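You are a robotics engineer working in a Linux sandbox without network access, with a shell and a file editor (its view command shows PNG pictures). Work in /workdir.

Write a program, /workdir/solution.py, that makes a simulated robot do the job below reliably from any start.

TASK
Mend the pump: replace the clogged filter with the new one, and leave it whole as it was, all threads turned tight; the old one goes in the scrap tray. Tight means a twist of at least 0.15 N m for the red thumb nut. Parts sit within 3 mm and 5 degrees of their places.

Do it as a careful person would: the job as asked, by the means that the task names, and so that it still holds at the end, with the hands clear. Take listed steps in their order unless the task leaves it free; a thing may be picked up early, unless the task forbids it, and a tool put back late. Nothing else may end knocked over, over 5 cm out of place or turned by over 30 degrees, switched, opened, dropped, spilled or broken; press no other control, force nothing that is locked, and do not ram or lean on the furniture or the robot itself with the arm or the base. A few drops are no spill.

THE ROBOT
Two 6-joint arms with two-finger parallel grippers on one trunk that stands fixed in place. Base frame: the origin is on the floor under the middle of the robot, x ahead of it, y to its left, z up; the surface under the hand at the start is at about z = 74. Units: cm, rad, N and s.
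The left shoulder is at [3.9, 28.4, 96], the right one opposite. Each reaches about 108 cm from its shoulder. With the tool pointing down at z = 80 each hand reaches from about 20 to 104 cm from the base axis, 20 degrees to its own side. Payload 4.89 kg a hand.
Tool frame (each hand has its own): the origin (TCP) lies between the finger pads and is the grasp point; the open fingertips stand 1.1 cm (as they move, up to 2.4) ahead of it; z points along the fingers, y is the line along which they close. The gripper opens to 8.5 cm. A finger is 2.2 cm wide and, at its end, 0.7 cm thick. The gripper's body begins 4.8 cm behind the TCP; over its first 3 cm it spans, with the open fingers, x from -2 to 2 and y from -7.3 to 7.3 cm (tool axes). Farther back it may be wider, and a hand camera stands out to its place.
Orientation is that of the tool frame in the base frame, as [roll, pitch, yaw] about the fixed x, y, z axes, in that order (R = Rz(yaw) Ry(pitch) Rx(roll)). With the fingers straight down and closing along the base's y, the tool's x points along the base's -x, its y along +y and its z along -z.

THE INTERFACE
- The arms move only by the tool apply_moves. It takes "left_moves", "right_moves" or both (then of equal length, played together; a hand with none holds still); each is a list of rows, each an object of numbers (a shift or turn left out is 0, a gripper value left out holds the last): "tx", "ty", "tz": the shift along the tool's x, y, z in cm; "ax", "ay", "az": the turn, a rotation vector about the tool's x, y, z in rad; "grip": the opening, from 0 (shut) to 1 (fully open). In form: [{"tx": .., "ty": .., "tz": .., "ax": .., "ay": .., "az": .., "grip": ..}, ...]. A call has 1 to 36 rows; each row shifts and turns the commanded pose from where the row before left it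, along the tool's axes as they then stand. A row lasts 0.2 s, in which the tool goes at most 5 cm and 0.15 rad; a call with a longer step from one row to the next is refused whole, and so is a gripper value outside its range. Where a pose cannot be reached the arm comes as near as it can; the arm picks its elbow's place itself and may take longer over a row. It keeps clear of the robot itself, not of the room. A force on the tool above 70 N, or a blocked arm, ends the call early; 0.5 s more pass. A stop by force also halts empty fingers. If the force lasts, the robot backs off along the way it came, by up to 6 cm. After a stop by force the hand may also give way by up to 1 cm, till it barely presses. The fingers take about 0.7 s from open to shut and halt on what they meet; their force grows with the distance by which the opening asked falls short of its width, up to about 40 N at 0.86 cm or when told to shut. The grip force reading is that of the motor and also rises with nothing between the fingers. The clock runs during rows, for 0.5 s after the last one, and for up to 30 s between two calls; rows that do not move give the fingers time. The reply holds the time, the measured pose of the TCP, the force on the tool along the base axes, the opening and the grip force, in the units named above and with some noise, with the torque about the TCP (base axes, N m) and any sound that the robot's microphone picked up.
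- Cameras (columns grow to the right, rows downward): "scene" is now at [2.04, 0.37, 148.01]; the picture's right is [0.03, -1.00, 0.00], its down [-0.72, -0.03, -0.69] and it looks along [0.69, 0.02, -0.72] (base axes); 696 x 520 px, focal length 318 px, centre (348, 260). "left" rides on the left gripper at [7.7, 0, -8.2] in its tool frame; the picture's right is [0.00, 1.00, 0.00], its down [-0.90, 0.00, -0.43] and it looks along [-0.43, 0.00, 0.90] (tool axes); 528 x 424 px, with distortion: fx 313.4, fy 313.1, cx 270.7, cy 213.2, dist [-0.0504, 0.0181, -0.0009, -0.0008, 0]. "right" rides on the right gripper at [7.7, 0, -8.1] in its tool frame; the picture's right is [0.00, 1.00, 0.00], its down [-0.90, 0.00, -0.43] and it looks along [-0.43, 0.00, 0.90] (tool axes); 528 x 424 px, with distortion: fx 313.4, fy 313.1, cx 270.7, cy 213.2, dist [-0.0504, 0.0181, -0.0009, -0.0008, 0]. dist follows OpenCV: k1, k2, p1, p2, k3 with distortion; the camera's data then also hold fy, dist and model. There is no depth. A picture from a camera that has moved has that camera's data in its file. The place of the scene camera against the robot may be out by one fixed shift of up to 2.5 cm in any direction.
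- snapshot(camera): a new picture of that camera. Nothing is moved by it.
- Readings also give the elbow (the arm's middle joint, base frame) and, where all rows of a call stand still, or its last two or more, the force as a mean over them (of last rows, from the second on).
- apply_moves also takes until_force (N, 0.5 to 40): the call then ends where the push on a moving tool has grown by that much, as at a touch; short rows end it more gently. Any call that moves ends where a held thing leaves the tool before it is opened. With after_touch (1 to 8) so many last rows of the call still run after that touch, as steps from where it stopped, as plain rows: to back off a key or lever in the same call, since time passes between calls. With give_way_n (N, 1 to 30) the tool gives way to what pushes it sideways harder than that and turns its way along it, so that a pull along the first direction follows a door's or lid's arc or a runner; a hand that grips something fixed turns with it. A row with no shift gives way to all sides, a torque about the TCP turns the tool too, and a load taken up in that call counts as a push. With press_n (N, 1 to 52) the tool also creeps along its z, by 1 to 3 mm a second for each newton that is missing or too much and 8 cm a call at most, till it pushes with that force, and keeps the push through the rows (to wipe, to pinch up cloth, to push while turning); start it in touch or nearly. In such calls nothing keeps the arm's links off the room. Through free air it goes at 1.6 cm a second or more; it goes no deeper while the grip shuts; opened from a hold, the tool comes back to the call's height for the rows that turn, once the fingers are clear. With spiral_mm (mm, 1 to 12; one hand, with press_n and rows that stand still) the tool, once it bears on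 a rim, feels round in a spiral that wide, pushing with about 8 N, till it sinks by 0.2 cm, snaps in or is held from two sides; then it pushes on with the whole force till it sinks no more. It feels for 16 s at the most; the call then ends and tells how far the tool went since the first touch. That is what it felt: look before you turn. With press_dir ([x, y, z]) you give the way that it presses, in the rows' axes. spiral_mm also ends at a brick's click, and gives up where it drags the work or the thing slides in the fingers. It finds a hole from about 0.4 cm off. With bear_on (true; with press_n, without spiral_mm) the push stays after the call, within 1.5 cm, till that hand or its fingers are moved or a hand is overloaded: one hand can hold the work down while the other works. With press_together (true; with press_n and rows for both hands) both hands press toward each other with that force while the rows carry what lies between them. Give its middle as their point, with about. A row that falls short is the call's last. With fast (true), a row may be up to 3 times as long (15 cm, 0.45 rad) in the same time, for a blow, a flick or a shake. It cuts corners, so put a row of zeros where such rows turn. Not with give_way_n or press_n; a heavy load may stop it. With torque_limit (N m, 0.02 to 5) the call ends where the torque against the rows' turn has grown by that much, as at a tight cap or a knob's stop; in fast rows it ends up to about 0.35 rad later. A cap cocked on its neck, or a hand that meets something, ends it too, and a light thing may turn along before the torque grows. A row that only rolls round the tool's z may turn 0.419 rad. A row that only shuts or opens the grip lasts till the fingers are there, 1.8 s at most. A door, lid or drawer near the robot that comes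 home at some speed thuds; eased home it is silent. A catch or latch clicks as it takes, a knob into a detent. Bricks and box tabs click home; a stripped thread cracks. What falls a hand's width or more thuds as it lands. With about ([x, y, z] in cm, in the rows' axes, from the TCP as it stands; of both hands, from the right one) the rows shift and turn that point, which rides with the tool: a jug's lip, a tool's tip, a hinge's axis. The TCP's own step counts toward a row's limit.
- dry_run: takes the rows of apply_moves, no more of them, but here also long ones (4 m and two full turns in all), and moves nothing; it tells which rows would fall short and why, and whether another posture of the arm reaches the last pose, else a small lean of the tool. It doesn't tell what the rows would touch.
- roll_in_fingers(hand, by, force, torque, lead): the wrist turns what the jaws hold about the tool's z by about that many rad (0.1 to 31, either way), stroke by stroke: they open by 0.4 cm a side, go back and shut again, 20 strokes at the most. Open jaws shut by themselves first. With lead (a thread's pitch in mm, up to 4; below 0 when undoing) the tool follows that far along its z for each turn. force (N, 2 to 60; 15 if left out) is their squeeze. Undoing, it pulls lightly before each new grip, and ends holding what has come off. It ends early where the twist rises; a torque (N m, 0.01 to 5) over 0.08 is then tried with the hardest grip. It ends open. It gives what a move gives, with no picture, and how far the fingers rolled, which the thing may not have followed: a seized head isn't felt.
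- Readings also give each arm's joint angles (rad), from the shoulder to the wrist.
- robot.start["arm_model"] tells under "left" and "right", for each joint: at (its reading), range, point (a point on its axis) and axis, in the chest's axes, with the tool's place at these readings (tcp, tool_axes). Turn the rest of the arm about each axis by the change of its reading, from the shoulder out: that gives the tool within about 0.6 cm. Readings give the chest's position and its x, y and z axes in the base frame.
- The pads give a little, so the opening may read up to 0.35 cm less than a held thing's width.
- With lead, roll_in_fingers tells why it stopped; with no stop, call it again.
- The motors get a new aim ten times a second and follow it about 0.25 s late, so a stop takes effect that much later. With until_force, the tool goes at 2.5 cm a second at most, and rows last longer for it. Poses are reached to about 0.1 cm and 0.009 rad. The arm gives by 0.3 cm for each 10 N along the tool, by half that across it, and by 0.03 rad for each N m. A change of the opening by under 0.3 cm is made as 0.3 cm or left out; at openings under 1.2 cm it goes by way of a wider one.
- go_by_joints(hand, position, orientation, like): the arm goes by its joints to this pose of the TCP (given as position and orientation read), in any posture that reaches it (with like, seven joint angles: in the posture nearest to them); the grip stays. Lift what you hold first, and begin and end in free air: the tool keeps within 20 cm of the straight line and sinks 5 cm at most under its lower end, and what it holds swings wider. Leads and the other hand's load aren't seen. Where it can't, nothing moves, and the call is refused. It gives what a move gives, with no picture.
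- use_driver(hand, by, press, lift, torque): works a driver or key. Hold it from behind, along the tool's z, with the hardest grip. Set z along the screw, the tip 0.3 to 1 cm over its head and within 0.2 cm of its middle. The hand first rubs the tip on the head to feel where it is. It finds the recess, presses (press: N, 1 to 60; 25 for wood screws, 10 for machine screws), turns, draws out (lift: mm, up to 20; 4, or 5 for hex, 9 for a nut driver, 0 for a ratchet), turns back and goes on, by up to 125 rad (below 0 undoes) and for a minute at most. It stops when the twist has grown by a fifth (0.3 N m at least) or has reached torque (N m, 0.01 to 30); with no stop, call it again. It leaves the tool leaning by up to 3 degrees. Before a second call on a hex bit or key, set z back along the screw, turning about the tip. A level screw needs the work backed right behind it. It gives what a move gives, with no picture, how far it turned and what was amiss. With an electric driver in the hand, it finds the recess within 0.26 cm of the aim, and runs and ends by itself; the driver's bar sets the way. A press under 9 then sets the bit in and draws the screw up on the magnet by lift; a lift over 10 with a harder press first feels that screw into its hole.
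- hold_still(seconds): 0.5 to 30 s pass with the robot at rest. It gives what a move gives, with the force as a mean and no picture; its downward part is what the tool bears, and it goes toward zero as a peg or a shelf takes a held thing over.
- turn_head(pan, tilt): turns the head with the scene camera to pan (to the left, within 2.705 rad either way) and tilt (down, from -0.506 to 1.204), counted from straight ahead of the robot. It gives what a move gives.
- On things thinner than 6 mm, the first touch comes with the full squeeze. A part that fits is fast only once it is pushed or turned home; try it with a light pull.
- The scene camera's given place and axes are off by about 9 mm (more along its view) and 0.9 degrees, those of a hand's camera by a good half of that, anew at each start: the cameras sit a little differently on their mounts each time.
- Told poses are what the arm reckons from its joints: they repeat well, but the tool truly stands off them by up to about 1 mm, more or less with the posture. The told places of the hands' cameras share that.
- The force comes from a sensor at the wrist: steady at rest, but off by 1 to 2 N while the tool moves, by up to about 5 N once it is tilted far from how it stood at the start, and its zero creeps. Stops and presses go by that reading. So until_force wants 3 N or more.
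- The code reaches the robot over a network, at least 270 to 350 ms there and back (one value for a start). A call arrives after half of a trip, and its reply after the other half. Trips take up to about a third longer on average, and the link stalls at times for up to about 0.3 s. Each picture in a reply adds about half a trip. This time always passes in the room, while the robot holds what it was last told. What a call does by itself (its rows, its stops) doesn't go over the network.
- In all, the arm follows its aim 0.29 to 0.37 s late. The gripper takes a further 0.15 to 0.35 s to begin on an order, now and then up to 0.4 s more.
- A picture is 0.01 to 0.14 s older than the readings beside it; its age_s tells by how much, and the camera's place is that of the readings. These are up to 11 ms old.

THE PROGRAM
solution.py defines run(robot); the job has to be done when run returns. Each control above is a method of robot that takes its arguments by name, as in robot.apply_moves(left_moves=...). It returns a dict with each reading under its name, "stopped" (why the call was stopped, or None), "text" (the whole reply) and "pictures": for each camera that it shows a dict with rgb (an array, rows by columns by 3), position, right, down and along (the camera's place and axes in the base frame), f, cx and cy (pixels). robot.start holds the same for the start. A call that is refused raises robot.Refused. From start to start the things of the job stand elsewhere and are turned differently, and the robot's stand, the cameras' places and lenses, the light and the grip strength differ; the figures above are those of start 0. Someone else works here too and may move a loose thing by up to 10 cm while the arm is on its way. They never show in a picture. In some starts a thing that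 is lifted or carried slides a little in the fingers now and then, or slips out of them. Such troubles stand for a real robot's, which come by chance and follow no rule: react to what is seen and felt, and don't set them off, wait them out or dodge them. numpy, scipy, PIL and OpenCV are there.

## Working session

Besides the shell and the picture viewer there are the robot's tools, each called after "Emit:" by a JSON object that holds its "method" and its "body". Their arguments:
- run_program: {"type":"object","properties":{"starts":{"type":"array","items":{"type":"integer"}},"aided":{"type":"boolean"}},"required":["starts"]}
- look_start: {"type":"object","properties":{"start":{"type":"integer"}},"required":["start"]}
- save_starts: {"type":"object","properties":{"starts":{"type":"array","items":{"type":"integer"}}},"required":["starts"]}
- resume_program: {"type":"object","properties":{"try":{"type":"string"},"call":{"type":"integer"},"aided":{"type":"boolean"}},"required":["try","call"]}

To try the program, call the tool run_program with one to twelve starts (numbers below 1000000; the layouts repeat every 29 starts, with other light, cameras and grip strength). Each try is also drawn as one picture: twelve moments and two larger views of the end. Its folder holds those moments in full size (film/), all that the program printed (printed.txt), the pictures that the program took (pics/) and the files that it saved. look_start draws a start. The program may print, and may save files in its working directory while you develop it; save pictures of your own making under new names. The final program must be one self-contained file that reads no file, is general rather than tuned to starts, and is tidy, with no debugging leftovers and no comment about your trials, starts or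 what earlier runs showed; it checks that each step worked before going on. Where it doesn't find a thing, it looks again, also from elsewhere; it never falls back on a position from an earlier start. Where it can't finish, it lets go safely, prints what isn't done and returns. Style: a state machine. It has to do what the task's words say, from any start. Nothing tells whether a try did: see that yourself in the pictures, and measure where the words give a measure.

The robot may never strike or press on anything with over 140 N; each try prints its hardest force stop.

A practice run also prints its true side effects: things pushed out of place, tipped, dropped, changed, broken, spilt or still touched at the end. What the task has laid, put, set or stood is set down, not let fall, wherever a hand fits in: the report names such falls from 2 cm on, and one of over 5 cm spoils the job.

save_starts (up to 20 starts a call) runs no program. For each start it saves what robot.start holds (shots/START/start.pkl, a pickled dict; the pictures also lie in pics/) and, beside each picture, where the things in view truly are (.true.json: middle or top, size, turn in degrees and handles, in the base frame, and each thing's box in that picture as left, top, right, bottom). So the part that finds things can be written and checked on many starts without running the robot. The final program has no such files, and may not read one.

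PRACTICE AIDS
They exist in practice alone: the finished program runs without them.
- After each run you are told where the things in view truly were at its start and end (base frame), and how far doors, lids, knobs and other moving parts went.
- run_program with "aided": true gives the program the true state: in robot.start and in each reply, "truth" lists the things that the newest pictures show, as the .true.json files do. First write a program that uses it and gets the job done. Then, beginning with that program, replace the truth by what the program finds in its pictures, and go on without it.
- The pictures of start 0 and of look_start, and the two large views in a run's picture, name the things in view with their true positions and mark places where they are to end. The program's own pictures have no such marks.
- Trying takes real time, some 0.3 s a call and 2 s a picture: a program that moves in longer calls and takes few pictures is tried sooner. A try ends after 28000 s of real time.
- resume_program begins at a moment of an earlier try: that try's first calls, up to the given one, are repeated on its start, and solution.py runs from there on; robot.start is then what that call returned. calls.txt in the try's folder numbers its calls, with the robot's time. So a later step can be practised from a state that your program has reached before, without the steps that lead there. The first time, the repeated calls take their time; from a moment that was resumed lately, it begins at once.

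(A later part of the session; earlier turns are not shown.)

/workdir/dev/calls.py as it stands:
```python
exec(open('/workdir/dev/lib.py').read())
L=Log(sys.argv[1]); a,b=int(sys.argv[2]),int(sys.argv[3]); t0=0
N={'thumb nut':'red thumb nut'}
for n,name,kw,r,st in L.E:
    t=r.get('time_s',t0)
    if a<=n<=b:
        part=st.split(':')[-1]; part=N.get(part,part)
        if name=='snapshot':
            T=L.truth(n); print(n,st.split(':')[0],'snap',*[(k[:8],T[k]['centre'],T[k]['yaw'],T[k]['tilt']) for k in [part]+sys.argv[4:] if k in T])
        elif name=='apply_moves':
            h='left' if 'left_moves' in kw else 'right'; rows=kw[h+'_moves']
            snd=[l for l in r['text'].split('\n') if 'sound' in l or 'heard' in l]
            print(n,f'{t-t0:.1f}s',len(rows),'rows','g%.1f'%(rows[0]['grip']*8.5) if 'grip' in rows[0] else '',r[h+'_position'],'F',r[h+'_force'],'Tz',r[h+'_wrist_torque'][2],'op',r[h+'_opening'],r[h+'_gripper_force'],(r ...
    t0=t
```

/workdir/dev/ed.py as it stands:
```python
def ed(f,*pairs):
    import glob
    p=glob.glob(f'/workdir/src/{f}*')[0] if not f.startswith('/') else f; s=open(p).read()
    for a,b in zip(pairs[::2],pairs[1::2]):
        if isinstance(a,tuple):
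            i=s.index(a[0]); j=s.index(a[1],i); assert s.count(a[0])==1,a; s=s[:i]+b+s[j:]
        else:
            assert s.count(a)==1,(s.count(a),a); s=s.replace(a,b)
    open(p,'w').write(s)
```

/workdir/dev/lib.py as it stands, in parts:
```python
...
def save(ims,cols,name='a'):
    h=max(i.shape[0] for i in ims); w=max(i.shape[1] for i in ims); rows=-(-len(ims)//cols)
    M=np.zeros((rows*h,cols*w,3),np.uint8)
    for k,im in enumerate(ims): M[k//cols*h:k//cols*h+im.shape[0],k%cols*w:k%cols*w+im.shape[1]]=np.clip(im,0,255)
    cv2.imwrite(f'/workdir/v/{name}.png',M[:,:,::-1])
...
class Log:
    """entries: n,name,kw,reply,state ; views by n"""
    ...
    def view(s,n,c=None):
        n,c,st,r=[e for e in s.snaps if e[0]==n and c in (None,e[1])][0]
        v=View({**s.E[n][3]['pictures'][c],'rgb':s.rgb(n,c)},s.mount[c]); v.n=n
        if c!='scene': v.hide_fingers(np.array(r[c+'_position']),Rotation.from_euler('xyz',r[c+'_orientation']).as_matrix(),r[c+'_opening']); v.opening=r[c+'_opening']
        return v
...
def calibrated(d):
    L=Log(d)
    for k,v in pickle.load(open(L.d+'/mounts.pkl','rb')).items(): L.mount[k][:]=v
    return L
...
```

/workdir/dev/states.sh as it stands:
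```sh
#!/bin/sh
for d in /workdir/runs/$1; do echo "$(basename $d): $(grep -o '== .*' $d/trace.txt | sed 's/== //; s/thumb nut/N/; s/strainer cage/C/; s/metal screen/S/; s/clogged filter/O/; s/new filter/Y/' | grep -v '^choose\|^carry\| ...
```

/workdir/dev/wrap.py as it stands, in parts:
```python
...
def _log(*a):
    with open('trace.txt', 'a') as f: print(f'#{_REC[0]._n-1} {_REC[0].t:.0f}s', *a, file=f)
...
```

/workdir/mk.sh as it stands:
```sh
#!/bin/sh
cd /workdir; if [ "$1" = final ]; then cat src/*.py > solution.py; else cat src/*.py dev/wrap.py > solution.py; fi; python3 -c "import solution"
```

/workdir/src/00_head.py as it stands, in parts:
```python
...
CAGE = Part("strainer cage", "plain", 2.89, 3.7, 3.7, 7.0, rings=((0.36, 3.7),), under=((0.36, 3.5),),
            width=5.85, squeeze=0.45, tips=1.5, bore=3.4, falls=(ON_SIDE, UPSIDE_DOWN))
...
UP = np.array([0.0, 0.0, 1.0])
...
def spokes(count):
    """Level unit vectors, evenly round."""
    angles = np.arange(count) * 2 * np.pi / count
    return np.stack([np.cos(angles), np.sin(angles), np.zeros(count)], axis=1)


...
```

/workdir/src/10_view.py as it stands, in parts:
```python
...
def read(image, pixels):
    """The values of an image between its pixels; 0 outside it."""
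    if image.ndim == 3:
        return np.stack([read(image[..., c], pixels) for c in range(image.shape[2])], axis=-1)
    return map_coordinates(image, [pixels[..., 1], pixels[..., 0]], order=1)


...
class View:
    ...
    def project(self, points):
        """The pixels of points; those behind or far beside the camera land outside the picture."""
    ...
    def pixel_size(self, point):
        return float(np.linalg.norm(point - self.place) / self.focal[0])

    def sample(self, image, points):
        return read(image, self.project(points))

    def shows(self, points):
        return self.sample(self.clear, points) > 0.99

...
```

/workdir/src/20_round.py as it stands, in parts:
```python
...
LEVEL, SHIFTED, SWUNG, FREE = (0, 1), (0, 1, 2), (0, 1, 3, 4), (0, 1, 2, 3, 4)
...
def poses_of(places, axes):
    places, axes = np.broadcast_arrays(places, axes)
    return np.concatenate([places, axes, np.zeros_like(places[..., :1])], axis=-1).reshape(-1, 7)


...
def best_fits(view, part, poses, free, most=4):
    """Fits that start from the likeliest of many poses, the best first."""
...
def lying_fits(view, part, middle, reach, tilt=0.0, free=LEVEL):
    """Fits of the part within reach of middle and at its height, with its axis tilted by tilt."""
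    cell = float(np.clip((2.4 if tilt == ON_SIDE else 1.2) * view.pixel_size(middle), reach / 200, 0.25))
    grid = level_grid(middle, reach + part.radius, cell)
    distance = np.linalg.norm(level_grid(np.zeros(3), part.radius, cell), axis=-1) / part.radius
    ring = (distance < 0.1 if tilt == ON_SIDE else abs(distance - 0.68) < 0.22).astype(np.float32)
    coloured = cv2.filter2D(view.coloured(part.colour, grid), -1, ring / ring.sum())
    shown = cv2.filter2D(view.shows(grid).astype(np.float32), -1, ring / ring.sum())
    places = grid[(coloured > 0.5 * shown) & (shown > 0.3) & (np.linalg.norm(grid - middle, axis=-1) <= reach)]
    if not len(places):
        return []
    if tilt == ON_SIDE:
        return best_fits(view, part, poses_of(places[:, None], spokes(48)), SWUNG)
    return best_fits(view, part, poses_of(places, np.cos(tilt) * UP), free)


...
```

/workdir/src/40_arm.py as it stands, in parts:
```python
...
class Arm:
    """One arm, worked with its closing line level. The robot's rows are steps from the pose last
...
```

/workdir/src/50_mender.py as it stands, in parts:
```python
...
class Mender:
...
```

```bash
cd /workdir && python3 - <<'E'
exec(open('dev/ed.py').read())
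ed('20','''        return best_fits(view, part, poses_of(places[:, None], spokes(48)), SWUNG)
    return best_fits(view, part, poses_of(places, np.cos(tilt) * UP), free)
''','''        fits = best_fits(view, part, poses_of(places[:, None], spokes(48)), SWUNG)
        return [right_way_round(view, fit) for fit in fits] if part is CAGE else fits
    return best_fits(view, part, poses_of(places, np.cos(tilt) * UP), free)


def right_way_round(view, fit):
    """The cage on its side has the same outline either way round, but its open end shows the slats within."""
    middle = fit.place - CAGE.face / 2 * fit.axis
    near = fit.axis * np.sign((view.place - middle) @ fit.axis)
    line = middle + CAGE.face / 2 * near + np.outer(np.linspace(-0.6, 0.6, 25) * CAGE.radius, np.cross(near, UP))
    striped = np.percentile(abs(np.diff(np.log(view.sample(view.rgb, line).mean(axis=1) + 30))), 75) > 0.12
    axis = -near if striped else near
    return replace(fit, pose=poses_of(middle + CAGE.face / 2 * axis, axis)[0])
''')
E
cat > dev/drops.py <<'E'

# ---- dev: let parts fall at a random moment of a carry
_M = [None]; _D = dict(at=None, gone=0.0, n=0, grip=None, seen=Counter())
_init = Mender.__init__
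def _i(self, robot): _init(self, robot); _M[0] = self; _D['rng'] = np.random.default_rng(int(robot.start['left_position'][0] * 100) + SALT)
Mender.__init__ = _i
_follow2 = Arm.follow
def _drop(self, poses, grips=(), **limits):
    m = _M[0]
    if len(grips): _D['grip'] = grips[-1]
    if not m.hold or round(m.robot.start['left_position'][0], 2) in SPARED: _D['at'] = None; return _follow2(self, poses, grips, **limits)
    if _D['at'] is None:
        _D['gone'] = 0.0; _D['at'] = _D['rng'].uniform(3, 28) if _D['rng'].random() < CHANCE and _D['n'] < MOST and not m.bench.fallen else 1e9
    path = _D['gone'] + np.cumsum(np.linalg.norm(np.diff([self.aim] + [p for p, _ in poses], axis=0), axis=1))
    _D['gone'] = path[-1]
    if limits or path[-1] < _D['at']: return _follow2(self, poses, grips, **limits)
    k = max(int(np.argmax(path >= _D['at'])) - 1, 0); g = _D['grip']; _D['at'] = 1e9; _D['n'] += 1
    some = (list(poses) + [poses[-1]] * 3)[:k + 3]
    with suppress(Slipped): _follow2(self, some, [g] * k + [self.opening + 1.6])
    _log('== DROP', m.part.name, self.place - m.bench.pump)
    with suppress(Slipped): _follow2(self, [(self.aim, self.aim_axes)], [g])
    raise Slipped
Arm.follow = _drop
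E
python3 - <<'E'
import pickle
for s in (108,50,21,79): print(s,pickle.load(open(f'/workdir/shots/{s}/start.pkl','rb'))['left_position'])
E
```

```text
108 [64.44, 41.41, 111.44]
50 [54.65, 33.16, 107.32]
21 [66.98, 35.41, 106.65]
79 [58.86, 27.82, 105.49]
```

```bash
cd /workdir && grep -c right_way_round src/20_round.py && ./mk.sh && cat dev/drops.py >> solution.py && echo "SALT=0; CHANCE=0.45; MOST=4; SPARED=(64.44,54.65)" >> solution.py && python3 -c "import solution"
```

```text
2
```

Emit:
{"method": "run_program", "body": {"starts": [108,50,38,29,5,6,8,10,11,12,13,14], "aided": true}}

```text
start 108: the program ran to its end; ended at 305 s after 149 calls; force stops 0; side effects: none; picture: runs/017_start108/film.png
truly, at the start (base frame, cm): intake plate middle [70.6, 3.0, 81.5], turned 90.0 degrees; new filter middle [67.7, -4.5, 76.2], turned 157.0 degrees; strainer cage middle [70.6, 3.0, 83.7], turned 90.0 degrees; red thumb nut middle [70.6, 3.0, 86.3], turned 90.0 degrees; clogged filter middle [70.6, 3.0, 83.0], turned 91.0 degrees; scrap tray top [64.6, 23.5, 75.3], turned 90.0 degrees; scrap tray middle [64.6, 23.5, 76.0], turned 90.0 degrees; yellow t-shirt middle [70.0, 58.1, 74.2], its own corners (two of the hem, then the upper outer ends) [[53.3, 35.0, 74.2], [86.6, 35.0, 74.2], [95.2, 69.6, 74.3], [44.8, 69.6, 74.3]], the middle of its top edge [70.0, 78.4, 74.2], 100% lying open; pump head middle [70.6, 4.5, 80.8], turned 90.0 degrees; pump leaflet middle [50.3, 7.7, 89.0], turned 118.0 degrees
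truly, at the end (base frame, cm): intake plate middle [70.6, 3.1, 81.5], turned 91.0 degrees; new filter middle [67.8, -4.5, 76.2], turned 158.0 degrees; metal screen middle [72.6, -16.0, 75.5], turned 49.0 degrees; strainer cage middle [75.5, -8.0, 76.7], turned 69.0 degrees; red thumb nut middle [80.6, 0.0, 75.6], turned 176.0 degrees; clogged filter middle [64.7, 23.8, 76.4], turned 130.0 degrees; scrap tray top [64.6, 23.5, 75.3], turned 90.0 degrees; scrap tray middle [64.6, 23.5, 76.0], turned 90.0 degrees; pump leaflet middle [50.3, 7.8, 89.0], turned 118.0 degrees; yellow t-shirt middle [70.0, 58.1, 74.2], its own corners (two of the hem, then the upper outer ends) [[53.3, 35.0, 74.2], [86.6, 35.0, 74.2], [95.2, 69.6, 74.3], [44.8, 69.6, 74.3]], the middle of its top edge [70.0, 78.4, 74.2], 100% lying open
Not done: the new filter is not on the pump; the metal screen is not on the pump; the strainer cage is not on the pump; the thumb nut is not on the pump; the nut is not known to be seated and tight

start 50: the program ran to its end; ended at 302 s after 154 calls; force stops 0; side effects: none; picture: runs/017_start50/film.png
truly, at the start (base frame, cm): intake plate middle [70.6, 3.0, 81.5], turned 90.0 degrees; new filter middle [67.7, -4.5, 76.2], turned 157.0 degrees; strainer cage middle [70.6, 3.0, 83.7], turned 90.0 degrees; red thumb nut middle [70.6, 3.0, 86.3], turned 90.0 degrees; clogged filter middle [70.6, 3.0, 83.0], turned 91.0 degrees; scrap tray top [64.6, 23.5, 75.3], turned 90.0 degrees; pump leaflet middle [50.3, 7.7, 89.0], turned 118.0 degrees; scrap tray middle [64.6, 23.5, 76.0], turned 90.0 degrees; pump head middle [70.6, 4.5, 80.8], turned 90.0 degrees; yellow t-shirt middle [70.0, 58.1, 74.2], its own corners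 (two of the hem, then the upper outer ends) [[53.3, 35.0, 74.2], [86.6, 35.0, 74.2], [95.2, 69.6, 74.3], [44.8, 69.6, 74.3]], the middle of its top edge [70.0, 78.4, 74.2], 100% lying open
truly, at the end (base frame, cm): intake plate middle [70.6, 3.0, 81.5], turned 91.0 degrees; new filter middle [67.8, -4.5, 76.2], turned 158.0 degrees; metal screen middle [67.5, -17.9, 75.5], turned 27.0 degrees; strainer cage middle [74.6, -13.0, 76.7], turned 92.0 degrees; red thumb nut middle [77.5, -5.0, 75.6], turned 138.0 degrees; clogged filter middle [64.9, 23.7, 76.4], turned 129.0 degrees; scrap tray top [64.6, 23.5, 75.3], turned 90.0 degrees; scrap tray middle [64.6, 23.5, 76.0], turned 90.0 degrees; pump leaflet middle [50.3, 7.8, 89.0], turned 118.0 degrees; yellow t-shirt middle [70.0, 58.1, 74.2], its own corners (two of the hem, then the upper outer ends) [[53.3, 35.0, 74.2], [86.6, 35.0, 74.2], [95.2, 69.6, 74.3], [44.8, 69.6, 74.3]], the middle of its top edge [70.0, 78.4, 74.2], 100% lying open
Not done: the new filter is not on the pump; the metal screen is not on the pump; the strainer cage is not on the pump; the thumb nut is not on the pump; the nut is not known to be seated and tight

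start 38: the program ran to its end; ended at 367 s after 166 calls; force stops 0; side effects: bp body was pushed out of place; picture: runs/017_start38/film.png
truly, at the start (base frame, cm): intake plate middle [79.5, 2.0, 81.5], turned -90.0 degrees; new filter middle [82.0, 16.1, 76.0], turned 122.0 degrees; metal screen middle [79.5, 2.0, 84.7], turned -90.0 degrees; strainer cage middle [79.5, 2.0, 83.7], turned -90.0 degrees; red thumb nut middle [79.5, 2.0, 86.3], turned -90.0 degrees; clogged filter middle [79.5, 2.0, 83.0], turned -90.0 degrees; scrap tray top [85.5, -18.5, 75.3], turned -90.0 degrees; scrap tray middle [85.5, -18.5, 76.0], turned -90.0 degrees; pump head middle [79.5, 0.5, 80.8], turned -90.0 degrees
truly, at the end (base frame, cm): intake plate middle [86.1, -18.5, 81.9], turned -46.0 degrees; new filter middle [82.0, 16.1, 76.0], turned 122.0 degrees; metal screen middle [72.6, 12.0, 75.5], turned -177.0 degrees; strainer cage middle [70.5, -6.0, 76.7], turned -44.0 degrees; red thumb nut middle [69.5, 5.0, 75.6], turned -141.0 degrees; clogged filter middle [86.1, -18.5, 83.4], turned -49.0 degrees; scrap tray top [85.5, -18.5, 75.3], turned -90.0 degrees
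Not done: the new filter is not on the pump; the metal screen is not on the pump; the strainer cage is not on the pump; the thumb nut is not on the pump; the clogged filter is not in the scrap tray; the nut is not known to be seated and tight

start 29: the program ran to its end; ended at 689 s after 354 calls; force stops 0; side effects: none; picture: runs/017_start29/film.png
truly, at the start (base frame, cm): intake plate middle [75.5, -2.0, 81.5], turned 90.0 degrees; new filter middle [65.0, -25.9, 76.0], turned -9.0 degrees; strainer cage middle [75.5, -2.0, 83.7], turned 90.0 degrees; red thumb nut middle [75.5, -2.0, 86.3], turned 90.0 degrees; clogged filter middle [75.5, -2.0, 83.0], turned 90.0 degrees; scrap tray top [69.5, 18.5, 75.3], turned 90.0 degrees; scrap tray middle [69.5, 18.5, 76.0], turned 90.0 degrees; pump leaflet middle [44.4, 8.3, 87.3], turned 85.0 degrees; pump head middle [75.5, -0.6, 80.8], turned 90.0 degrees; yellow t-shirt middle [75.0, 53.1, 74.2], its own corners (two of the hem, then the upper outer ends) [[58.3, 30.0, 74.2], [91.6, 30.0, 74.2], [100.2, 64.6, 74.3], [49.8, 64.6, 74.3]], the middle of its top edge [75.0, 73.4, 74.2], 100% lying open
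truly, at the end (base frame, cm): intake plate middle [75.5, -2.0, 81.5], turned 88.0 degrees; new filter middle [75.5, -2.1, 83.0], turned -7.0 degrees; strainer cage middle [75.5, -2.0, 83.7], turned 143.0 degrees; red thumb nut middle [75.5, -2.0, 86.3], turned 28.0 degrees; clogged filter middle [69.5, 18.8, 76.4], turned 98.0 degrees; scrap tray top [69.5, 18.5, 75.3], turned 90.0 degrees; pump leaflet middle [44.4, 8.3, 87.3], turned 85.0 degrees; yellow t-shirt middle [75.0, 53.1, 74.2], its own corners (two of the hem, then the upper outer ends) [[58.3, 30.0, 74.2], [91.6, 30.0, 74.2], [100.2, 64.6, 74.3], [49.8, 64.6, 74.3]], the middle of its top edge [75.0, 73.4, 74.2], 100% lying open
The pump is mended; the nut was tightened with 0.33 N m.

start 5: the program ran to its end; ended at 548 s after 286 calls; force stops 0; side effects: none; picture: runs/017_start5/film.png
truly, at the start (base frame, cm): intake plate middle [70.5, -7.0, 81.5], turned 90.0 degrees; new filter middle [60.7, -23.9, 76.0], turned 78.0 degrees; strainer cage middle [70.5, -7.0, 83.7], turned 90.0 degrees; red thumb nut middle [70.5, -7.0, 86.3], turned 90.0 degrees; clogged filter middle [70.5, -7.0, 83.0], turned 90.0 degrees; scrap tray top [64.5, 13.5, 75.3], turned 90.0 degrees; pump leaflet middle [39.4, 0.5, 87.3], turned 95.0 degrees; scrap tray middle [64.5, 13.5, 76.0], turned 90.0 degrees; pump head middle [70.5, -5.5, 80.8], turned 90.0 degrees; pump board middle [70.5, -7.0, 75.8], turned 90.0 degrees
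truly, at the end (base frame, cm): intake plate middle [70.6, -7.0, 81.5], turned 84.0 degrees; new filter middle [70.5, -7.0, 83.0], turned 74.0 degrees; strainer cage middle [70.5, -7.0, 83.7], turned 163.0 degrees; red thumb nut middle [70.5, -7.0, 86.3], turned 105.0 degrees; clogged filter middle [64.7, 13.8, 76.4], turned 138.0 degrees; scrap tray top [64.5, 13.5, 75.3], turned 90.0 degrees; yellow t-shirt middle [70.0, 48.2, 74.2], its own corners (two of the hem, then the upper outer ends) [[53.3, 25.0, 74.2], [86.6, 25.0, 74.2], [95.2, 59.6, 74.3], [44.7, 59.6, 74.3]], the middle of its top edge [70.0, 68.4, 74.2], 100% lying open
The pump is mended; the nut was tightened with 0.35 N m.

start 6: the program ran to its end; ended at 765 s after 364 calls; force stops 0; side effects: none; picture: runs/017_start6/film.png
truly, at the start (base frame, cm): intake plate middle [79.5, 2.0, 81.5], turned -90.0 degrees; new filter middle [87.0, 17.8, 76.0], turned -144.0 degrees; strainer cage middle [79.5, 2.0, 83.7], turned -90.0 degrees; red thumb nut middle [79.5, 2.0, 86.3], turned -90.0 degrees; clogged filter middle [79.5, 2.0, 83.0], turned -90.0 degrees; scrap tray top [85.5, -18.5, 75.3], turned -90.0 degrees
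truly, at the end (base frame, cm): intake plate middle [79.5, 2.0, 81.5], turned -89.0 degrees; new filter middle [87.0, 17.8, 76.0], turned -144.0 degrees; metal screen middle [79.5, 2.0, 84.7], turned -89.0 degrees; strainer cage middle [79.6, 14.2, 77.9], turned 151.0 degrees; red thumb nut middle [72.7, 10.0, 75.6], turned -178.0 degrees; clogged filter middle [79.5, 2.0, 83.0], turned -89.0 degrees; scrap tray top [85.5, -18.5, 75.3], turned -90.0 degrees
Not done: the new filter is not on the pump; the strainer cage is not on the pump; the thumb nut is not on the pump; the clogged filter is not in the scrap tray; the nut is not known to be seated and tight

start 8: the program ran to its end; ended at 612 s after 304 calls; force stops 0; side effects: none; picture: runs/017_start8/film.png
truly, at the start (base frame, cm): intake plate middle [75.5, 3.0, 81.5], turned 90.0 degrees; new filter middle [75.3, -5.4, 76.0], turned -133.0 degrees; strainer cage middle [75.5, 3.0, 83.7], turned 90.0 degrees; red thumb nut middle [75.5, 3.0, 86.3], turned 90.0 degrees; clogged filter middle [75.5, 3.0, 83.0], turned 90.0 degrees; scrap tray top [69.5, 23.5, 75.3], turned 90.0 degrees; scrap tray middle [69.5, 23.5, 76.0], turned 90.0 degrees; pump leaflet middle [49.6, -3.9, 87.3], turned 87.0 degrees; yellow t-shirt middle [75.0, 58.1, 74.2], its own corners (two of the hem, then the upper outer ends) [[58.3, 35.0, 74.2], [91.6, 35.0, 74.2], [100.2, 69.6, 74.3], [49.8, 69.6, 74.3]], the middle of its top edge [75.0, 78.4, 74.2], 100% lying open; pump head middle [75.5, 4.4, 80.8], turned 90.0 degrees; pump board middle [75.5, 3.0, 75.8], turned 90.0 degrees
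truly, at the end (base frame, cm): intake plate middle [75.5, 3.0, 81.5], turned 89.0 degrees; metal screen middle [75.6, 3.0, 84.7], turned -139.0 degrees; strainer cage middle [75.5, 3.0, 83.7], turned -174.0 degrees; red thumb nut middle [75.5, 3.0, 86.3], turned 91.0 degrees; clogged filter middle [69.3, 23.8, 76.4], turned 46.0 degrees; scrap tray top [69.5, 23.5, 75.3], turned 90.0 degrees; scrap tray middle [69.5, 23.5, 76.0], turned 90.0 degrees
The pump is mended; the nut was tightened with 0.30 N m.

start 10: the program ran to its end; ended at 822 s after 400 calls; force stops 0; side effects: none; picture: runs/017_start10/film.png
truly, at the start (base frame, cm): intake plate middle [70.5, 3.0, 81.5], turned 90.0 degrees; new filter middle [68.9, -17.2, 76.0], turned -80.0 degrees; strainer cage middle [70.5, 3.0, 83.7], turned 90.0 degrees; red thumb nut middle [70.5, 3.0, 86.3], turned 90.0 degrees; clogged filter middle [70.5, 3.0, 83.0], turned 90.0 degrees; scrap tray top [64.5, 23.5, 75.3], turned 90.0 degrees; scrap tray middle [64.5, 23.5, 76.0], turned 90.0 degrees; pump leaflet middle [42.5, 9.5, 87.3], turned 91.0 degrees; pump head middle [70.5, 4.4, 80.8], turned 90.0 degrees; pump board middle [70.5, 3.0, 75.8], turned 90.0 degrees; yellow t-shirt middle [70.0, 58.1, 74.2], its own corners (two of the hem, then the upper outer ends) [[53.3, 35.0, 74.2], [86.6, 35.0, 74.2], [95.2, 69.6, 74.3], [44.8, 69.6, 74.3]], the middle of its top edge [70.0, 78.4, 74.2], 100% lying open
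truly, at the end (base frame, cm): intake plate middle [70.5, 3.0, 81.5], turned 85.0 degrees; strainer cage middle [70.5, 2.9, 83.7], turned 85.0 degrees; red thumb nut middle [70.5, 3.0, 86.3], turned 110.0 degrees; clogged filter middle [64.7, 23.7, 76.4], turned 59.0 degrees; scrap tray top [64.5, 23.5, 75.3], turned 90.0 degrees; scrap tray middle [64.5, 23.5, 76.0], turned 90.0 degrees; pump leaflet middle [42.5, 9.5, 87.3], turned 91.0 degrees; yellow t-shirt middle [70.0, 58.1, 74.2], its own corners (two of the hem, then the upper outer ends) [[53.3, 35.0, 74.2], [86.6, 35.0, 74.2], [95.2, 69.6, 74.3], [44.8, 69.6, 74.3]], the middle of its top edge [70.0, 78.4, 74.2], 100% lying open
The pump is mended; the nut was tightened with 0.32 N m.

start 11: the program ran to its end; ended at 571 s after 290 calls; force stops 0; side effects: none; picture: runs/017_start11/film.png
truly, at the start (base frame, cm): intake plate middle [75.5, -7.0, 81.5], turned 90.0 degrees; new filter middle [75.1, -16.1, 76.0], turned -34.0 degrees; metal screen middle [75.5, -7.0, 84.7], turned 90.0 degrees; strainer cage middle [75.5, -7.0, 83.7], turned 90.0 degrees; red thumb nut middle [75.5, -7.0, 86.3], turned 90.0 degrees; clogged filter middle [75.5, -7.0, 83.0], turned 90.0 degrees; scrap tray top [69.5, 13.5, 75.3], turned 90.0 degrees; scrap tray middle [69.5, 13.5, 76.0], turned 90.0 degrees; pump leaflet middle [44.6, -8.2, 87.3], turned 91.0 degrees; yellow t-shirt middle [75.0, 48.2, 74.2], its own corners (two of the hem, then the upper outer ends) [[58.3, 25.0, 74.2], [91.6, 25.0, 74.2], [100.2, 59.6, 74.3], [49.7, 59.6, 74.3]], the middle of its top edge [75.0, 68.4, 74.2], 100% lying open; pump head middle [75.5, -5.5, 80.8], turned 90.0 degrees; pump board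 middle [75.5, -7.0, 75.8], turned 90.0 degrees
truly, at the end (base frame, cm): intake plate middle [75.5, -7.0, 81.5], turned 93.0 degrees; new filter middle [75.5, -6.9, 83.0], turned -26.0 degrees; metal screen middle [75.5, -6.9, 84.7], turned 19.0 degrees; strainer cage middle [75.5, -7.0, 83.7], turned 116.0 degrees; red thumb nut middle [75.5, -7.0, 86.3], turned -5.0 degrees; clogged filter middle [69.8, 13.7, 76.4], turned 146.0 degrees; scrap tray top [69.5, 13.5, 75.3], turned 90.0 degrees; yellow t-shirt middle [75.0, 48.2, 74.2], its own corners (two of the hem, then the upper outer ends) [[58.3, 25.0, 74.2], [91.6, 25.0, 74.2], [100.2, 59.6, 74.3], [49.7, 59.6, 74.3]], the middle of its top edge [75.0, 68.4, 74.2], 100% lying open; pump leaflet middle [44.6, -8.2, 87.3], turned 91.0 degrees
The pump is mended; the nut was tightened with 0.30 N m.

start 12: the program ran to its end; ended at 220 s after 97 calls; force stops 0; side effects: none; picture: runs/017_start12/film.png
truly, at the start (base frame, cm): intake plate middle [75.5, -12.0, 81.5], turned 90.0 degrees; new filter middle [66.4, -17.3, 76.0], turned -25.0 degrees; strainer cage middle [75.5, -12.0, 83.7], turned 90.0 degrees; red thumb nut middle [75.5, -12.0, 86.3], turned 90.0 degrees; clogged filter middle [75.5, -12.0, 83.0], turned 90.0 degrees; scrap tray top [69.5, 8.5, 75.3], turned 90.0 degrees; pump leaflet middle [43.8, -7.1, 87.3], turned 86.0 degrees; scrap tray middle [69.5, 8.5, 76.0], turned 90.0 degrees; pump head middle [75.5, -10.6, 80.8], turned 90.0 degrees; pump board middle [75.5, -12.0, 75.8], turned 90.0 degrees
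truly, at the end (base frame, cm): intake plate middle [75.5, -12.0, 81.5], turned 91.0 degrees; new filter middle [66.4, -17.3, 76.0], turned -25.0 degrees; strainer cage middle [75.5, -12.0, 83.7], turned 91.0 degrees; red thumb nut middle [76.3, -10.2, 86.3], turned -166.0 degrees; clogged filter middle [75.5, -12.0, 83.0], turned 91.0 degrees; scrap tray top [69.5, 8.5, 75.3], turned 90.0 degrees; yellow t-shirt middle [75.0, 43.1, 74.2], its own corners (two of the hem, then the upper outer ends) [[58.3, 20.0, 74.2], [91.6, 20.0, 74.2], [100.2, 54.6, 74.3], [49.8, 54.6, 74.3]], the middle of its top edge [75.0, 63.4, 74.2], 100% lying open; pump leaflet middle [43.8, -7.1, 87.3], turned 86.0 degrees
Not done: the new filter is not on the pump; the thumb nut is not on the pump; the clogged filter is not in the scrap tray; the nut is not known to be seated and tight

start 13: the program ran to its end; ended at 613 s after 280 calls; force stops 0; side effects: none; picture: runs/017_start13/film.png
truly, at the start (base frame, cm): intake plate middle [70.5, -2.0, 81.5], turned 90.0 degrees; new filter middle [62.3, -11.7, 76.0], turned -107.0 degrees; strainer cage middle [70.5, -2.0, 83.7], turned 90.0 degrees; red thumb nut middle [70.5, -2.0, 86.3], turned 90.0 degrees; clogged filter middle [70.5, -2.0, 83.0], turned 90.0 degrees; scrap tray top [64.5, 18.5, 75.3], turned 90.0 degrees; scrap tray middle [64.5, 18.5, 76.0], turned 90.0 degrees; pump leaflet middle [42.7, 7.9, 87.3], turned 88.0 degrees; yellow t-shirt middle [70.0, 53.2, 74.2], its own corners (two of the hem, then the upper outer ends) [[53.3, 30.0, 74.2], [86.6, 30.0, 74.2], [95.2, 64.6, 74.3], [44.7, 64.6, 74.3]], the middle of its top edge [70.0, 73.4, 74.2], 100% lying open; pump head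 middle [70.5, -0.5, 80.8], turned 90.0 degrees; pump board middle [70.5, -2.0, 75.8], turned 90.0 degrees
truly, at the end (base frame, cm): intake plate middle [70.6, -2.0, 81.5], turned 90.0 degrees; new filter middle [70.6, -2.0, 83.0], turned -102.0 degrees; metal screen middle [70.6, -2.0, 84.7], turned -45.0 degrees; strainer cage middle [78.9, 8.0, 76.7], turned -129.0 degrees; red thumb nut middle [67.7, 8.1, 75.6], turned -65.0 degrees; clogged filter middle [64.6, 18.8, 76.4], turned 122.0 degrees; scrap tray top [64.5, 18.5, 75.3], turned 90.0 degrees; yellow t-shirt middle [70.0, 53.2, 74.2], its own corners (two of the hem, then the upper outer ends) [[53.3, 30.0, 74.2], [86.6, 30.0, 74.2], [95.2, 64.6, 74.3], [44.7, 64.6, 74.3]], the middle of its top edge [70.0, 73.4, 74.2], 100% lying open; scrap tray middle [64.5, 18.5, 76.0], turned 90.0 degrees; pump leaflet middle [42.7, 7.9, 87.3], turned 88.0 degrees
Not done: the strainer cage is not on the pump; the thumb nut is not on the pump; the nut is not known to be seated and tight

start 14: the program ran to its end; ended at 711 s after 373 calls; force stops 0; side effects: none; picture: runs/017_start14/film.png
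truly, at the start (base frame, cm): intake plate middle [70.5, -2.0, 81.5], turned 90.0 degrees; new filter middle [62.4, -29.2, 76.0], turned -139.0 degrees; metal screen middle [70.5, -2.0, 84.7], turned 90.0 degrees; strainer cage middle [70.5, -2.0, 83.7], turned 90.0 degrees; red thumb nut middle [70.5, -2.0, 86.3], turned 90.0 degrees; clogged filter middle [70.5, -2.0, 83.0], turned 90.0 degrees; scrap tray top [64.5, 18.5, 75.3], turned 90.0 degrees; pump leaflet middle [40.1, 3.7, 87.3], turned 86.0 degrees; scrap tray middle [64.5, 18.5, 76.0], turned 90.0 degrees; pump head middle [70.5, -0.6, 80.8], turned 90.0 degrees; pump board middle [70.5, -2.0, 75.8], turned 90.0 degrees
truly, at the end (base frame, cm): intake plate middle [70.5, -2.0, 81.5], turned 89.0 degrees; new filter middle [70.6, -2.0, 83.0], turned -138.0 degrees; strainer cage middle [70.4, -2.0, 83.7], turned -96.0 degrees; red thumb nut middle [70.5, -2.0, 86.3], turned 72.0 degrees; clogged filter middle [64.3, 18.8, 76.4], turned 62.0 degrees; scrap tray top [64.5, 18.5, 75.3], turned 90.0 degrees; yellow t-shirt middle [70.0, 53.1, 74.2], its own corners (two of the hem, then the upper outer ends) [[53.3, 30.0, 74.2], [86.6, 30.0, 74.2], [95.2, 64.6, 74.3], [44.8, 64.6, 74.3]], the middle of its top edge [70.0, 73.4, 74.2], 100% lying open; scrap tray middle [64.5, 18.5, 76.0], turned 90.0 degrees
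The pump is mended; the nut was tightened with 0.35 N m.
```

```bash
cd /workdir; dev/states.sh '017*' 700; grep -h DROP runs/017*/trace.txt | wc -l
```

```text
017_start10: unscrew:Nx7 pN fC DROP lost:C fC pC search:C fC pC fS pS DROP lost:S search:S fS pS fO scrap:O fY tY fS tS fC DROP lost:C search:C fC pC fC pC fC tC fN DROP lost:N search:N fN tN screw:Nx6 END 
017_start108: unscrew:Nx7 pN fC pC fS pS fO align_helper:O fO scrap:O fY hemmed_in:Y look_again:Y search:Y give_up:Y 
017_start11: unscrew:Nx7 pN fC pC fS pS fO scrap:O fY tY DROP lost:Y fY tY fS tS DROP lost:S search:S fS tS fC tC fN look_again:N fN tN screw:Nx7 END 
017_start12: unscrew:Nx7 pN DROP lost:N search:N give_up:N 
017_start13: unscrew:Nx7 pN DROP lost:N search:N fN pN fC pC fS DROP lost:S fS pS fO scrap:O fY tY fS tS fC tC DROP lost:C search:C fC hemmed_in:C look_again:C search:C give_up:C 
017_start14: unscrew:Nx7 pN fC pC fS pS DROP lost:S search:S fS back_off:S fS look_again:S search:S fS pS fO scrap:O fY tY fS tS DROP lost:S search:S fS pS fS pS fS DROP lost:S search:S fS tS fC tC fN tN screw:Nx6 END 
017_start29: unscrew:Nx7 pN DROP lost:N search:N fN pN fC pC fS pS fO scrap:O fY tY DROP lost:Y search:Y fY tY fS DROP lost:S search:S fS tS fC DROP lost:C fC back_off:C search:C fC tC fN tN screw:Nx7 END 
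017_start38: unscrew:Nx7 pN fC pC DROP lost:C fC back_off:C search:C fC pC fS pS fO align_helper:O fO scrap:O lost:O search:O give_up:O 
017_start5: unscrew:Nx7 pN fC pC fS pS fO scrap:O fY tY fS tS DROP lost:S search:S fS tS fC tC fN tN screw:Nx6 END 
017_start50: unscrew:Nx7 pN fC pC fS pS fO align_helper:O fO scrap:O fY hemmed_in:Y look_again:Y search:Y give_up:Y 
017_start6: unscrew:Nx7 pN DROP lost:N search:N fN pN fC pC DROP lost:C fC back_off:C search:C fCx2 pC fC pC fC pC fCx3 pC fC pC fC pC fCx3 pC fC pC fCx3 pC fCx3 pC fC pC fCx2 give_up:C 
017_start8: unscrew:Nx7 pN fC pC fS pS fO align_helper:O fO scrap:O fY look_again:Y fY DROP lost:Y search:Y fY tY fS DROP lost:S search:S fS tS fC tC fN tN screw:Nx6 END 
23
```

```bash
cd /workdir && awk '/fetch:clogged/{f=1} f' runs/017_start38/trace.txt | head -24 | cut -c1-200
```

```text
#125 263s == fetch:clogged filter
#125 263s    approach (clogged filter,[79.46  1.93 84.04  0.    0.    1.    0.  ]) -> (right,grasp yaw0.00 tilt0.0 aside0.0 gap7.3)
#127 270s == align_helper:clogged filter
#129 274s    locate -> <[79.29  1.87 84.68] s0.95 d0.6 v1.00 c1.00>
#129 274s    locate -> <[79.8   1.83 83.05] s0.57 d0.5 v1.00 c0.97>
#129 274s    locate -> <[79.29  1.87 84.68] s0.95 d0.6 v1.00 c1.00>
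#129 274s == fetch:clogged filter
#129 274s    approach (clogged filter,[79.46  1.93 84.04  0.    0.    1.    0.  ]) -> (right,grasp yaw0.00 tilt0.0 aside0.0 gap7.3)
#132 282s    feel_down (84.57) -> False [79.35  2.03 84.49]
#135 287s    close_on (4.75) -> True
#135 287s == carry:clogged filter
#137 290s    find_held -> <[79.56  1.95 91.1 ][-0.01 -0.01  1.  ] s0.90 d0.7 v0.88 c0.94> [-0.16 -0.09  0.16]
#137 290s == scrap:clogged filter
#139 293s    find_held -> <[ 85.92 -18.58  91.02][ 0.   -0.01  1.  ] s0.86 d0.7 v0.88 c0.98> [-0.24 -0.08  0.21]
#140 296s    scrap raised Slipped()
#140 296s == carry:clogged filter
#141 299s == lost:clogged filter
#143 301s    locate -> None
#143 301s    locate -> None
#143 301s    locate -> None
#143 301s == choose:clogged filter
#143 301s == search:clogged filter
#151 317s    sightings (view,clogged filter,[79.46  1.93 74.84],50,(0.00)) -> (<[ 86.17 -24.03  76.14] s0.74 d0.7 v0.68 c1.00>)
#151 317s    leads (view,clogged filter) -> ((0.83,[ 86.17 -24.03  76.14]),(0.49,[ 86.96 -23.07  75.94]),(0.44,[93.71  5.68 75.94]),(0.37,[ 71.21 -27.07  75.94]))
```

```bash
cd /workdir && python3 dev/calls.py 017_start38 130 141 | cut -c1-160; python3 - <<'E'
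exec(open('/workdir/dev/lib.py').read())
L=calibrated('017_start38'); save([L.view(137).rgb, calibrated('017_start50').view([n for n,c,st,_ in Log('017_start50').snaps if st.startswith('carry:clog')][0]).rgb],2)
for d in sorted(glob.glob('runs/01[57]_*')):
    L=Log(d.split('/')[1]); ns=[e[0] for e in L.E if e[4].startswith('carry:clog')]
    if not ns: continue
    n=ns[0]; side=[k for k in L.E[n][2] if k.endswith('moves')][0][:-6]
    print(d[5:],side,*[f"{np.round(L.E[k][3][side+'_force'],1)} {L.E[k][3][side+'_opening']} {L.E[k][3][side+'_gripper_force']} |" for k in (n-4,n-1,n)])
E
```

```text
130 3.8s 1 rows g6.4 [79.31, 2.01, 91.77] F [0.3, -0.1, 0.2] Tz -0.01 op 6.42 0.1 
131 1.5s 2 rows  [79.33, 2.03, 86.77] F [0.1, -0.4, 0.7] Tz -0.01 op 6.42 0.2 
132 2.1s 6 rows  [79.35, 2.03, 84.49] F [-0.1, -0.1, 0.6] Tz -0.01 op 6.42 0.1 
133 2.8s 5 rows g5.0 [79.33, 2.02, 84.56] F [-0.7, -1.2, 2.2] Tz -0.02 op 3.38 6.0 
134 1.5s 2 rows g3.6 [79.32, 2.02, 84.56] F [-1.2, -1.2, 1.6] Tz -0.01 op 3.38 5.6 
135 1.4s 2 rows g3.6 [79.32, 2.02, 84.56] F [-1.2, -1.2, 1.7] Tz -0.01 op 3.38 6.1 
136 2.6s 8 rows  [79.4, 2.04, 91.8] F [0.2, 0.2, -3.6] Tz -0.03 op 3.46 7.0 
137 carry snap ('clogged ', [79.6, 2.0, 90.2], -91.0, 0)
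138 3.6s 6 rows  [85.69, -18.68, 91.77] F [-0.1, 0.6, -3.0] Tz -0.04 op 3.46 6.7 
139 scrap snap ('clogged ', [85.9, -18.6, 90.2], -49.0, 0)
140 3.0s 4 rows  [85.92, -18.66, 84.54] F [-1.6, -1.4, 6.1] Tz 0.0 op 3.72 0.0 in row 4 (right hand): the held thing left the tool; t
141 2.7s 3 rows  [85.91, -18.58, 91.67] F [0.5, 0.1, -0.1] Tz -0.02 op 3.65 0.0 
015_start1 right [0.3 0.2 0.2] 6.41 0.1 | [-0.6 -0.2  0.8] 3.67 4.7 | [ 0.6 -0.2 -0.7] 3.67 5.0 |
015_start17 right [0.5 0.9 0.8] 6.48 0.1 | [0.1 0.8 3.4] 3.69 5.1 | [ 0.7  0.8 -0.3] 3.69 4.8 |
015_start2 right [-0.6 -0.3  1.7] 3.72 6.7 | [ 0.1 -0.1 -0.9] 3.8 3.8 | [-0.2  0.1 -0.8] 3.8 3.9 |
015_start26 right [ 0.9  0.4 -0.8] 6.48 0.1 | [0.8 0.1 2.2] 3.79 3.9 | [ 0.8  0.7 -0.7] 3.79 4.0 |
015_start38 right [ 0.7 -0.2  1. ] 6.42 0.1 | [ 0.9 -1.3  0.8] 3.76 4.2 | [ 0.3 -0.2  0. ] 3.76 4.0 |
015_start56 right [ 0.3 -0.4  0. ] 6.4 0.1 | [ 0.5 -0.5  1.5] 3.72 4.1 | [ 0.5 -0.1 -0.7] 3.72 4.4 |
015_start7 left [0.1 0.7 0.4] 6.43 0.0 | [0.2 0.7 0.1] 3.72 4.4 | [-0.5  0.4 -1.1] 3.72 4.3 |
015_start79 right [ 0.  -0.6  1.3] 6.48 0.0 | [ 0.1 -0.5  3.7] 3.72 4.8 | [ 0.4  0.2 -0.3] 3.72 4.2 |
017_start10 right [0.1 0.3 0.6] 6.4 0.1 | [ 1.5 -0.2  2.3] 3.69 4.2 | [0.2 0.2 0.2] 3.72 4.3 |
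017_start108 left [ 0.3  0.8 -0.7] 6.44 0.0 | [ 0.1 -1.1  0.4] 3.77 4.0 | [ 0.2  0.6 -0.9] 3.77 3.7 |
017_start11 right [0.2 0.3 0.7] 6.46 0.0 | [-2.2  0.2  2.3] 3.78 3.8 | [-0.3  0.2  0. ] 3.81 4.2 |
017_start13 right [ 0.1 -0.5 -0.6] 3.6 7.4 | [-0.2 -0.4 -0.1] 3.56 6.7 | [ 0.4  0.3 -0.1] 3.56 6.0 |
017_start14 right [0.2 0.  0.5] 6.4 0.0 | [-0.1 -0.6  3.1] 3.67 5.3 | [ 0.4 -0.1  0.3] 3.67 5.5 |
017_start29 right [-0.4 -0.2 -0.9] 6.48 0.1 | [-0.5 -0.5  1.8] 3.6 5.0 | [ 0.1 -0.2 -1.1] 3.6 5.4 |
017_start38 right [-0.1 -0.1  0.6] 6.42 0.1 | [-1.2 -1.2  1.7] 3.38 6.1 | [ 0.2  0.2 -3.6] 3.46 7.0 |
017_start5 right [-0.1  0.2  0.6] 6.48 0.1 | [-0.5  0.4  0.7] 3.82 4.2 | [-0.3 -1.  -0.2] 3.82 3.9 |
017_start50 left [ 0.8 -0.6  0.3] 6.45 0.0 | [ 1.1 -0.7  2.2] 3.63 5.6 | [ 0.7 -0.1 -0.1] 3.63 5.3 |
017_start8 left [0.  0.1 1.2] 6.45 0.1 | [-0.1 -0.1  1.7] 3.72 4.9 | [-0.6 -0.2  0. ] 3.72 4.8 |
```

View /workdir/v/a.png

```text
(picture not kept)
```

```bash
cd /workdir; grep -A4 'take_stock' runs/017_start50/trace.txt | cut -c1-250;  awk '/fetch:new/{f=1} f' runs/017_start50/trace.txt | grep -v 'sightings.*()$'| head -14 | cut -c1-250; awk '/fetch:new/{f=1} f' runs/017_start108/trace.txt | head -2 | cut -c1-250; python3 - <<'E'
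exec(open('/workdir/dev/lib.py').read())
L=calibrated('017_start50'); S=[(n,c,st) for n,c,st,_ in L.snaps if n and (n<8 or 'new' in st)]; print(S)
ims=[]
for n,c,st in S:
    v=L.view(n); p=np.array([67.7,-4.5,76.2]); cc=v.project(p); r=11/v.pixel_size(p); size=260; k=size/2/r
    if v.shows(p[None])[0]:
        im=cv2.warpAffine(v.rgb,np.array([[k,0,size/2-k*cc[0]],[0,k,size/2-k*cc[1]]]),(size,size),flags=cv2.INTER_CUBIC).clip(0,255).astype(np.uint8); cv2.putText(im,str(n),(5,20),0,.6,(255,0,0),2); ims.append(im)
save(ims[:8],4)
print(L.T['new filter'],L.T['pump leaflet'])
E
```

```text
#23 39s == take_stock:
#23 39s    sightings (view,new filter,[70.61  3.03 74.87],45,(0.00)) -> ()
#23 39s    sightings (view,new filter,[70.61  3.03 74.87],45,(0.00)) -> (<[67.57 -4.44 77.07] s0.79 d0.0 v0.46 c1.00>)
#23 39s    sightings (view,new filter,[70.61  3.03 74.87],45,(0.00)) -> (<[67.51 -4.49 77.07] s0.88 d0.0 v0.46 c1.00>,<[67.51 -4.49 77.07] s0.88 d0.0 v0.46 c1.00>,<[67.51 -4.49 77.07] s0.88 d0.0 v0.46 c1.00>)
#23 39s == choose:
#123 239s == fetch:new filter
#123 239s    approach (new filter,[67.51 -4.49 77.07  0.    0.    1.    0.  ]) -> (right,grasp yaw-0.57 tilt0.35 aside0.0 gap-0.2)
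#123 239s == hemmed_in:new filter
#123 239s == look_again:new filter
#127 251s    look_closely (new filter,[67.51 -4.49 77.07]) -> False
#127 251s == search:new filter
#135 267s    sightings (view,new filter,[70.61  3.03 74.87],50,(0.00)) -> (<[67.71 -4.55 77.07] s0.88 d0.3 v0.52 c1.00>,<[67.55 -4.52 77.07] s0.75 d0.0 v0.53 c1.00>)
#135 267s    leads (view,new filter) -> ((0.94,[67.71 -4.55 77.07]),(0.43,[67.55 -4.52 77.07]))
#135 267s    leads (view,new filter) -> ((0.67,[83.61 35.53 75.97]),(0.49,[68.61 -4.72 75.97]))
#135 267s    sightings (view,new filter,[70.61  3.03 74.87],50,(0.00)) -> (<[67.59 -4.49 77.07] s0.86 d0.0 v0.47 c1.00>)
#135 267s    leads (view,new filter) -> ((0.63,[67.59 -4.49 77.07]),(0.63,[84.36 34.53 75.97]),(0.59,[68.36 -4.47 75.97]),(0.36,[57.11 35.03 75.97]))
#138 272s    look_closely (new filter,[67.71 -4.55 77.07]) -> False
#138 272s    look_closely (new filter,[83.61 35.53 75.97]) -> False
#138 272s    look_closely (new filter,[57.11 35.03 75.97]) -> False
#118 238s == fetch:new filter
#118 238s    approach (new filter,[67.89 -4.52 77.03  0.    0.    1.    0.  ]) -> (right,grasp yaw-0.57 tilt0.35 aside0.0 gap-0.2)
[(5, 'scene', 'survey:'), (127, 'left', 'look_again:new filter'), (131, 'right', 'search:new filter'), (133, 'right', 'search:new filter'), (135, 'right', 'search:new filter'), (138, 'right', 'search:new filter'), (141, 'right', 'search:new filter'), (143, 'right', 'search:new filter'), (145, 'right', 'search:new filter'), (147, 'right', 'search:new filter'), (149, 'right', 'search:new filter'), (151, 'right', 'search:new filter')]
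{'name': 'new filter', 'centre': [67.7, -4.5, 76.2], 'size': [4.8, 4.7, 2.2], 'yaw': 157.0, 'tilt': 5, 'foot_top_z': [74.8, 77.5]} {'name': 'pump leaflet', 'centre': [50.3, 7.7, 89.0], 'size': [42.0, 19.3, 26.5], 'yaw': 118.0, 'tilt': 5, 'foot_top_z': [74.0, 104.0]}
```

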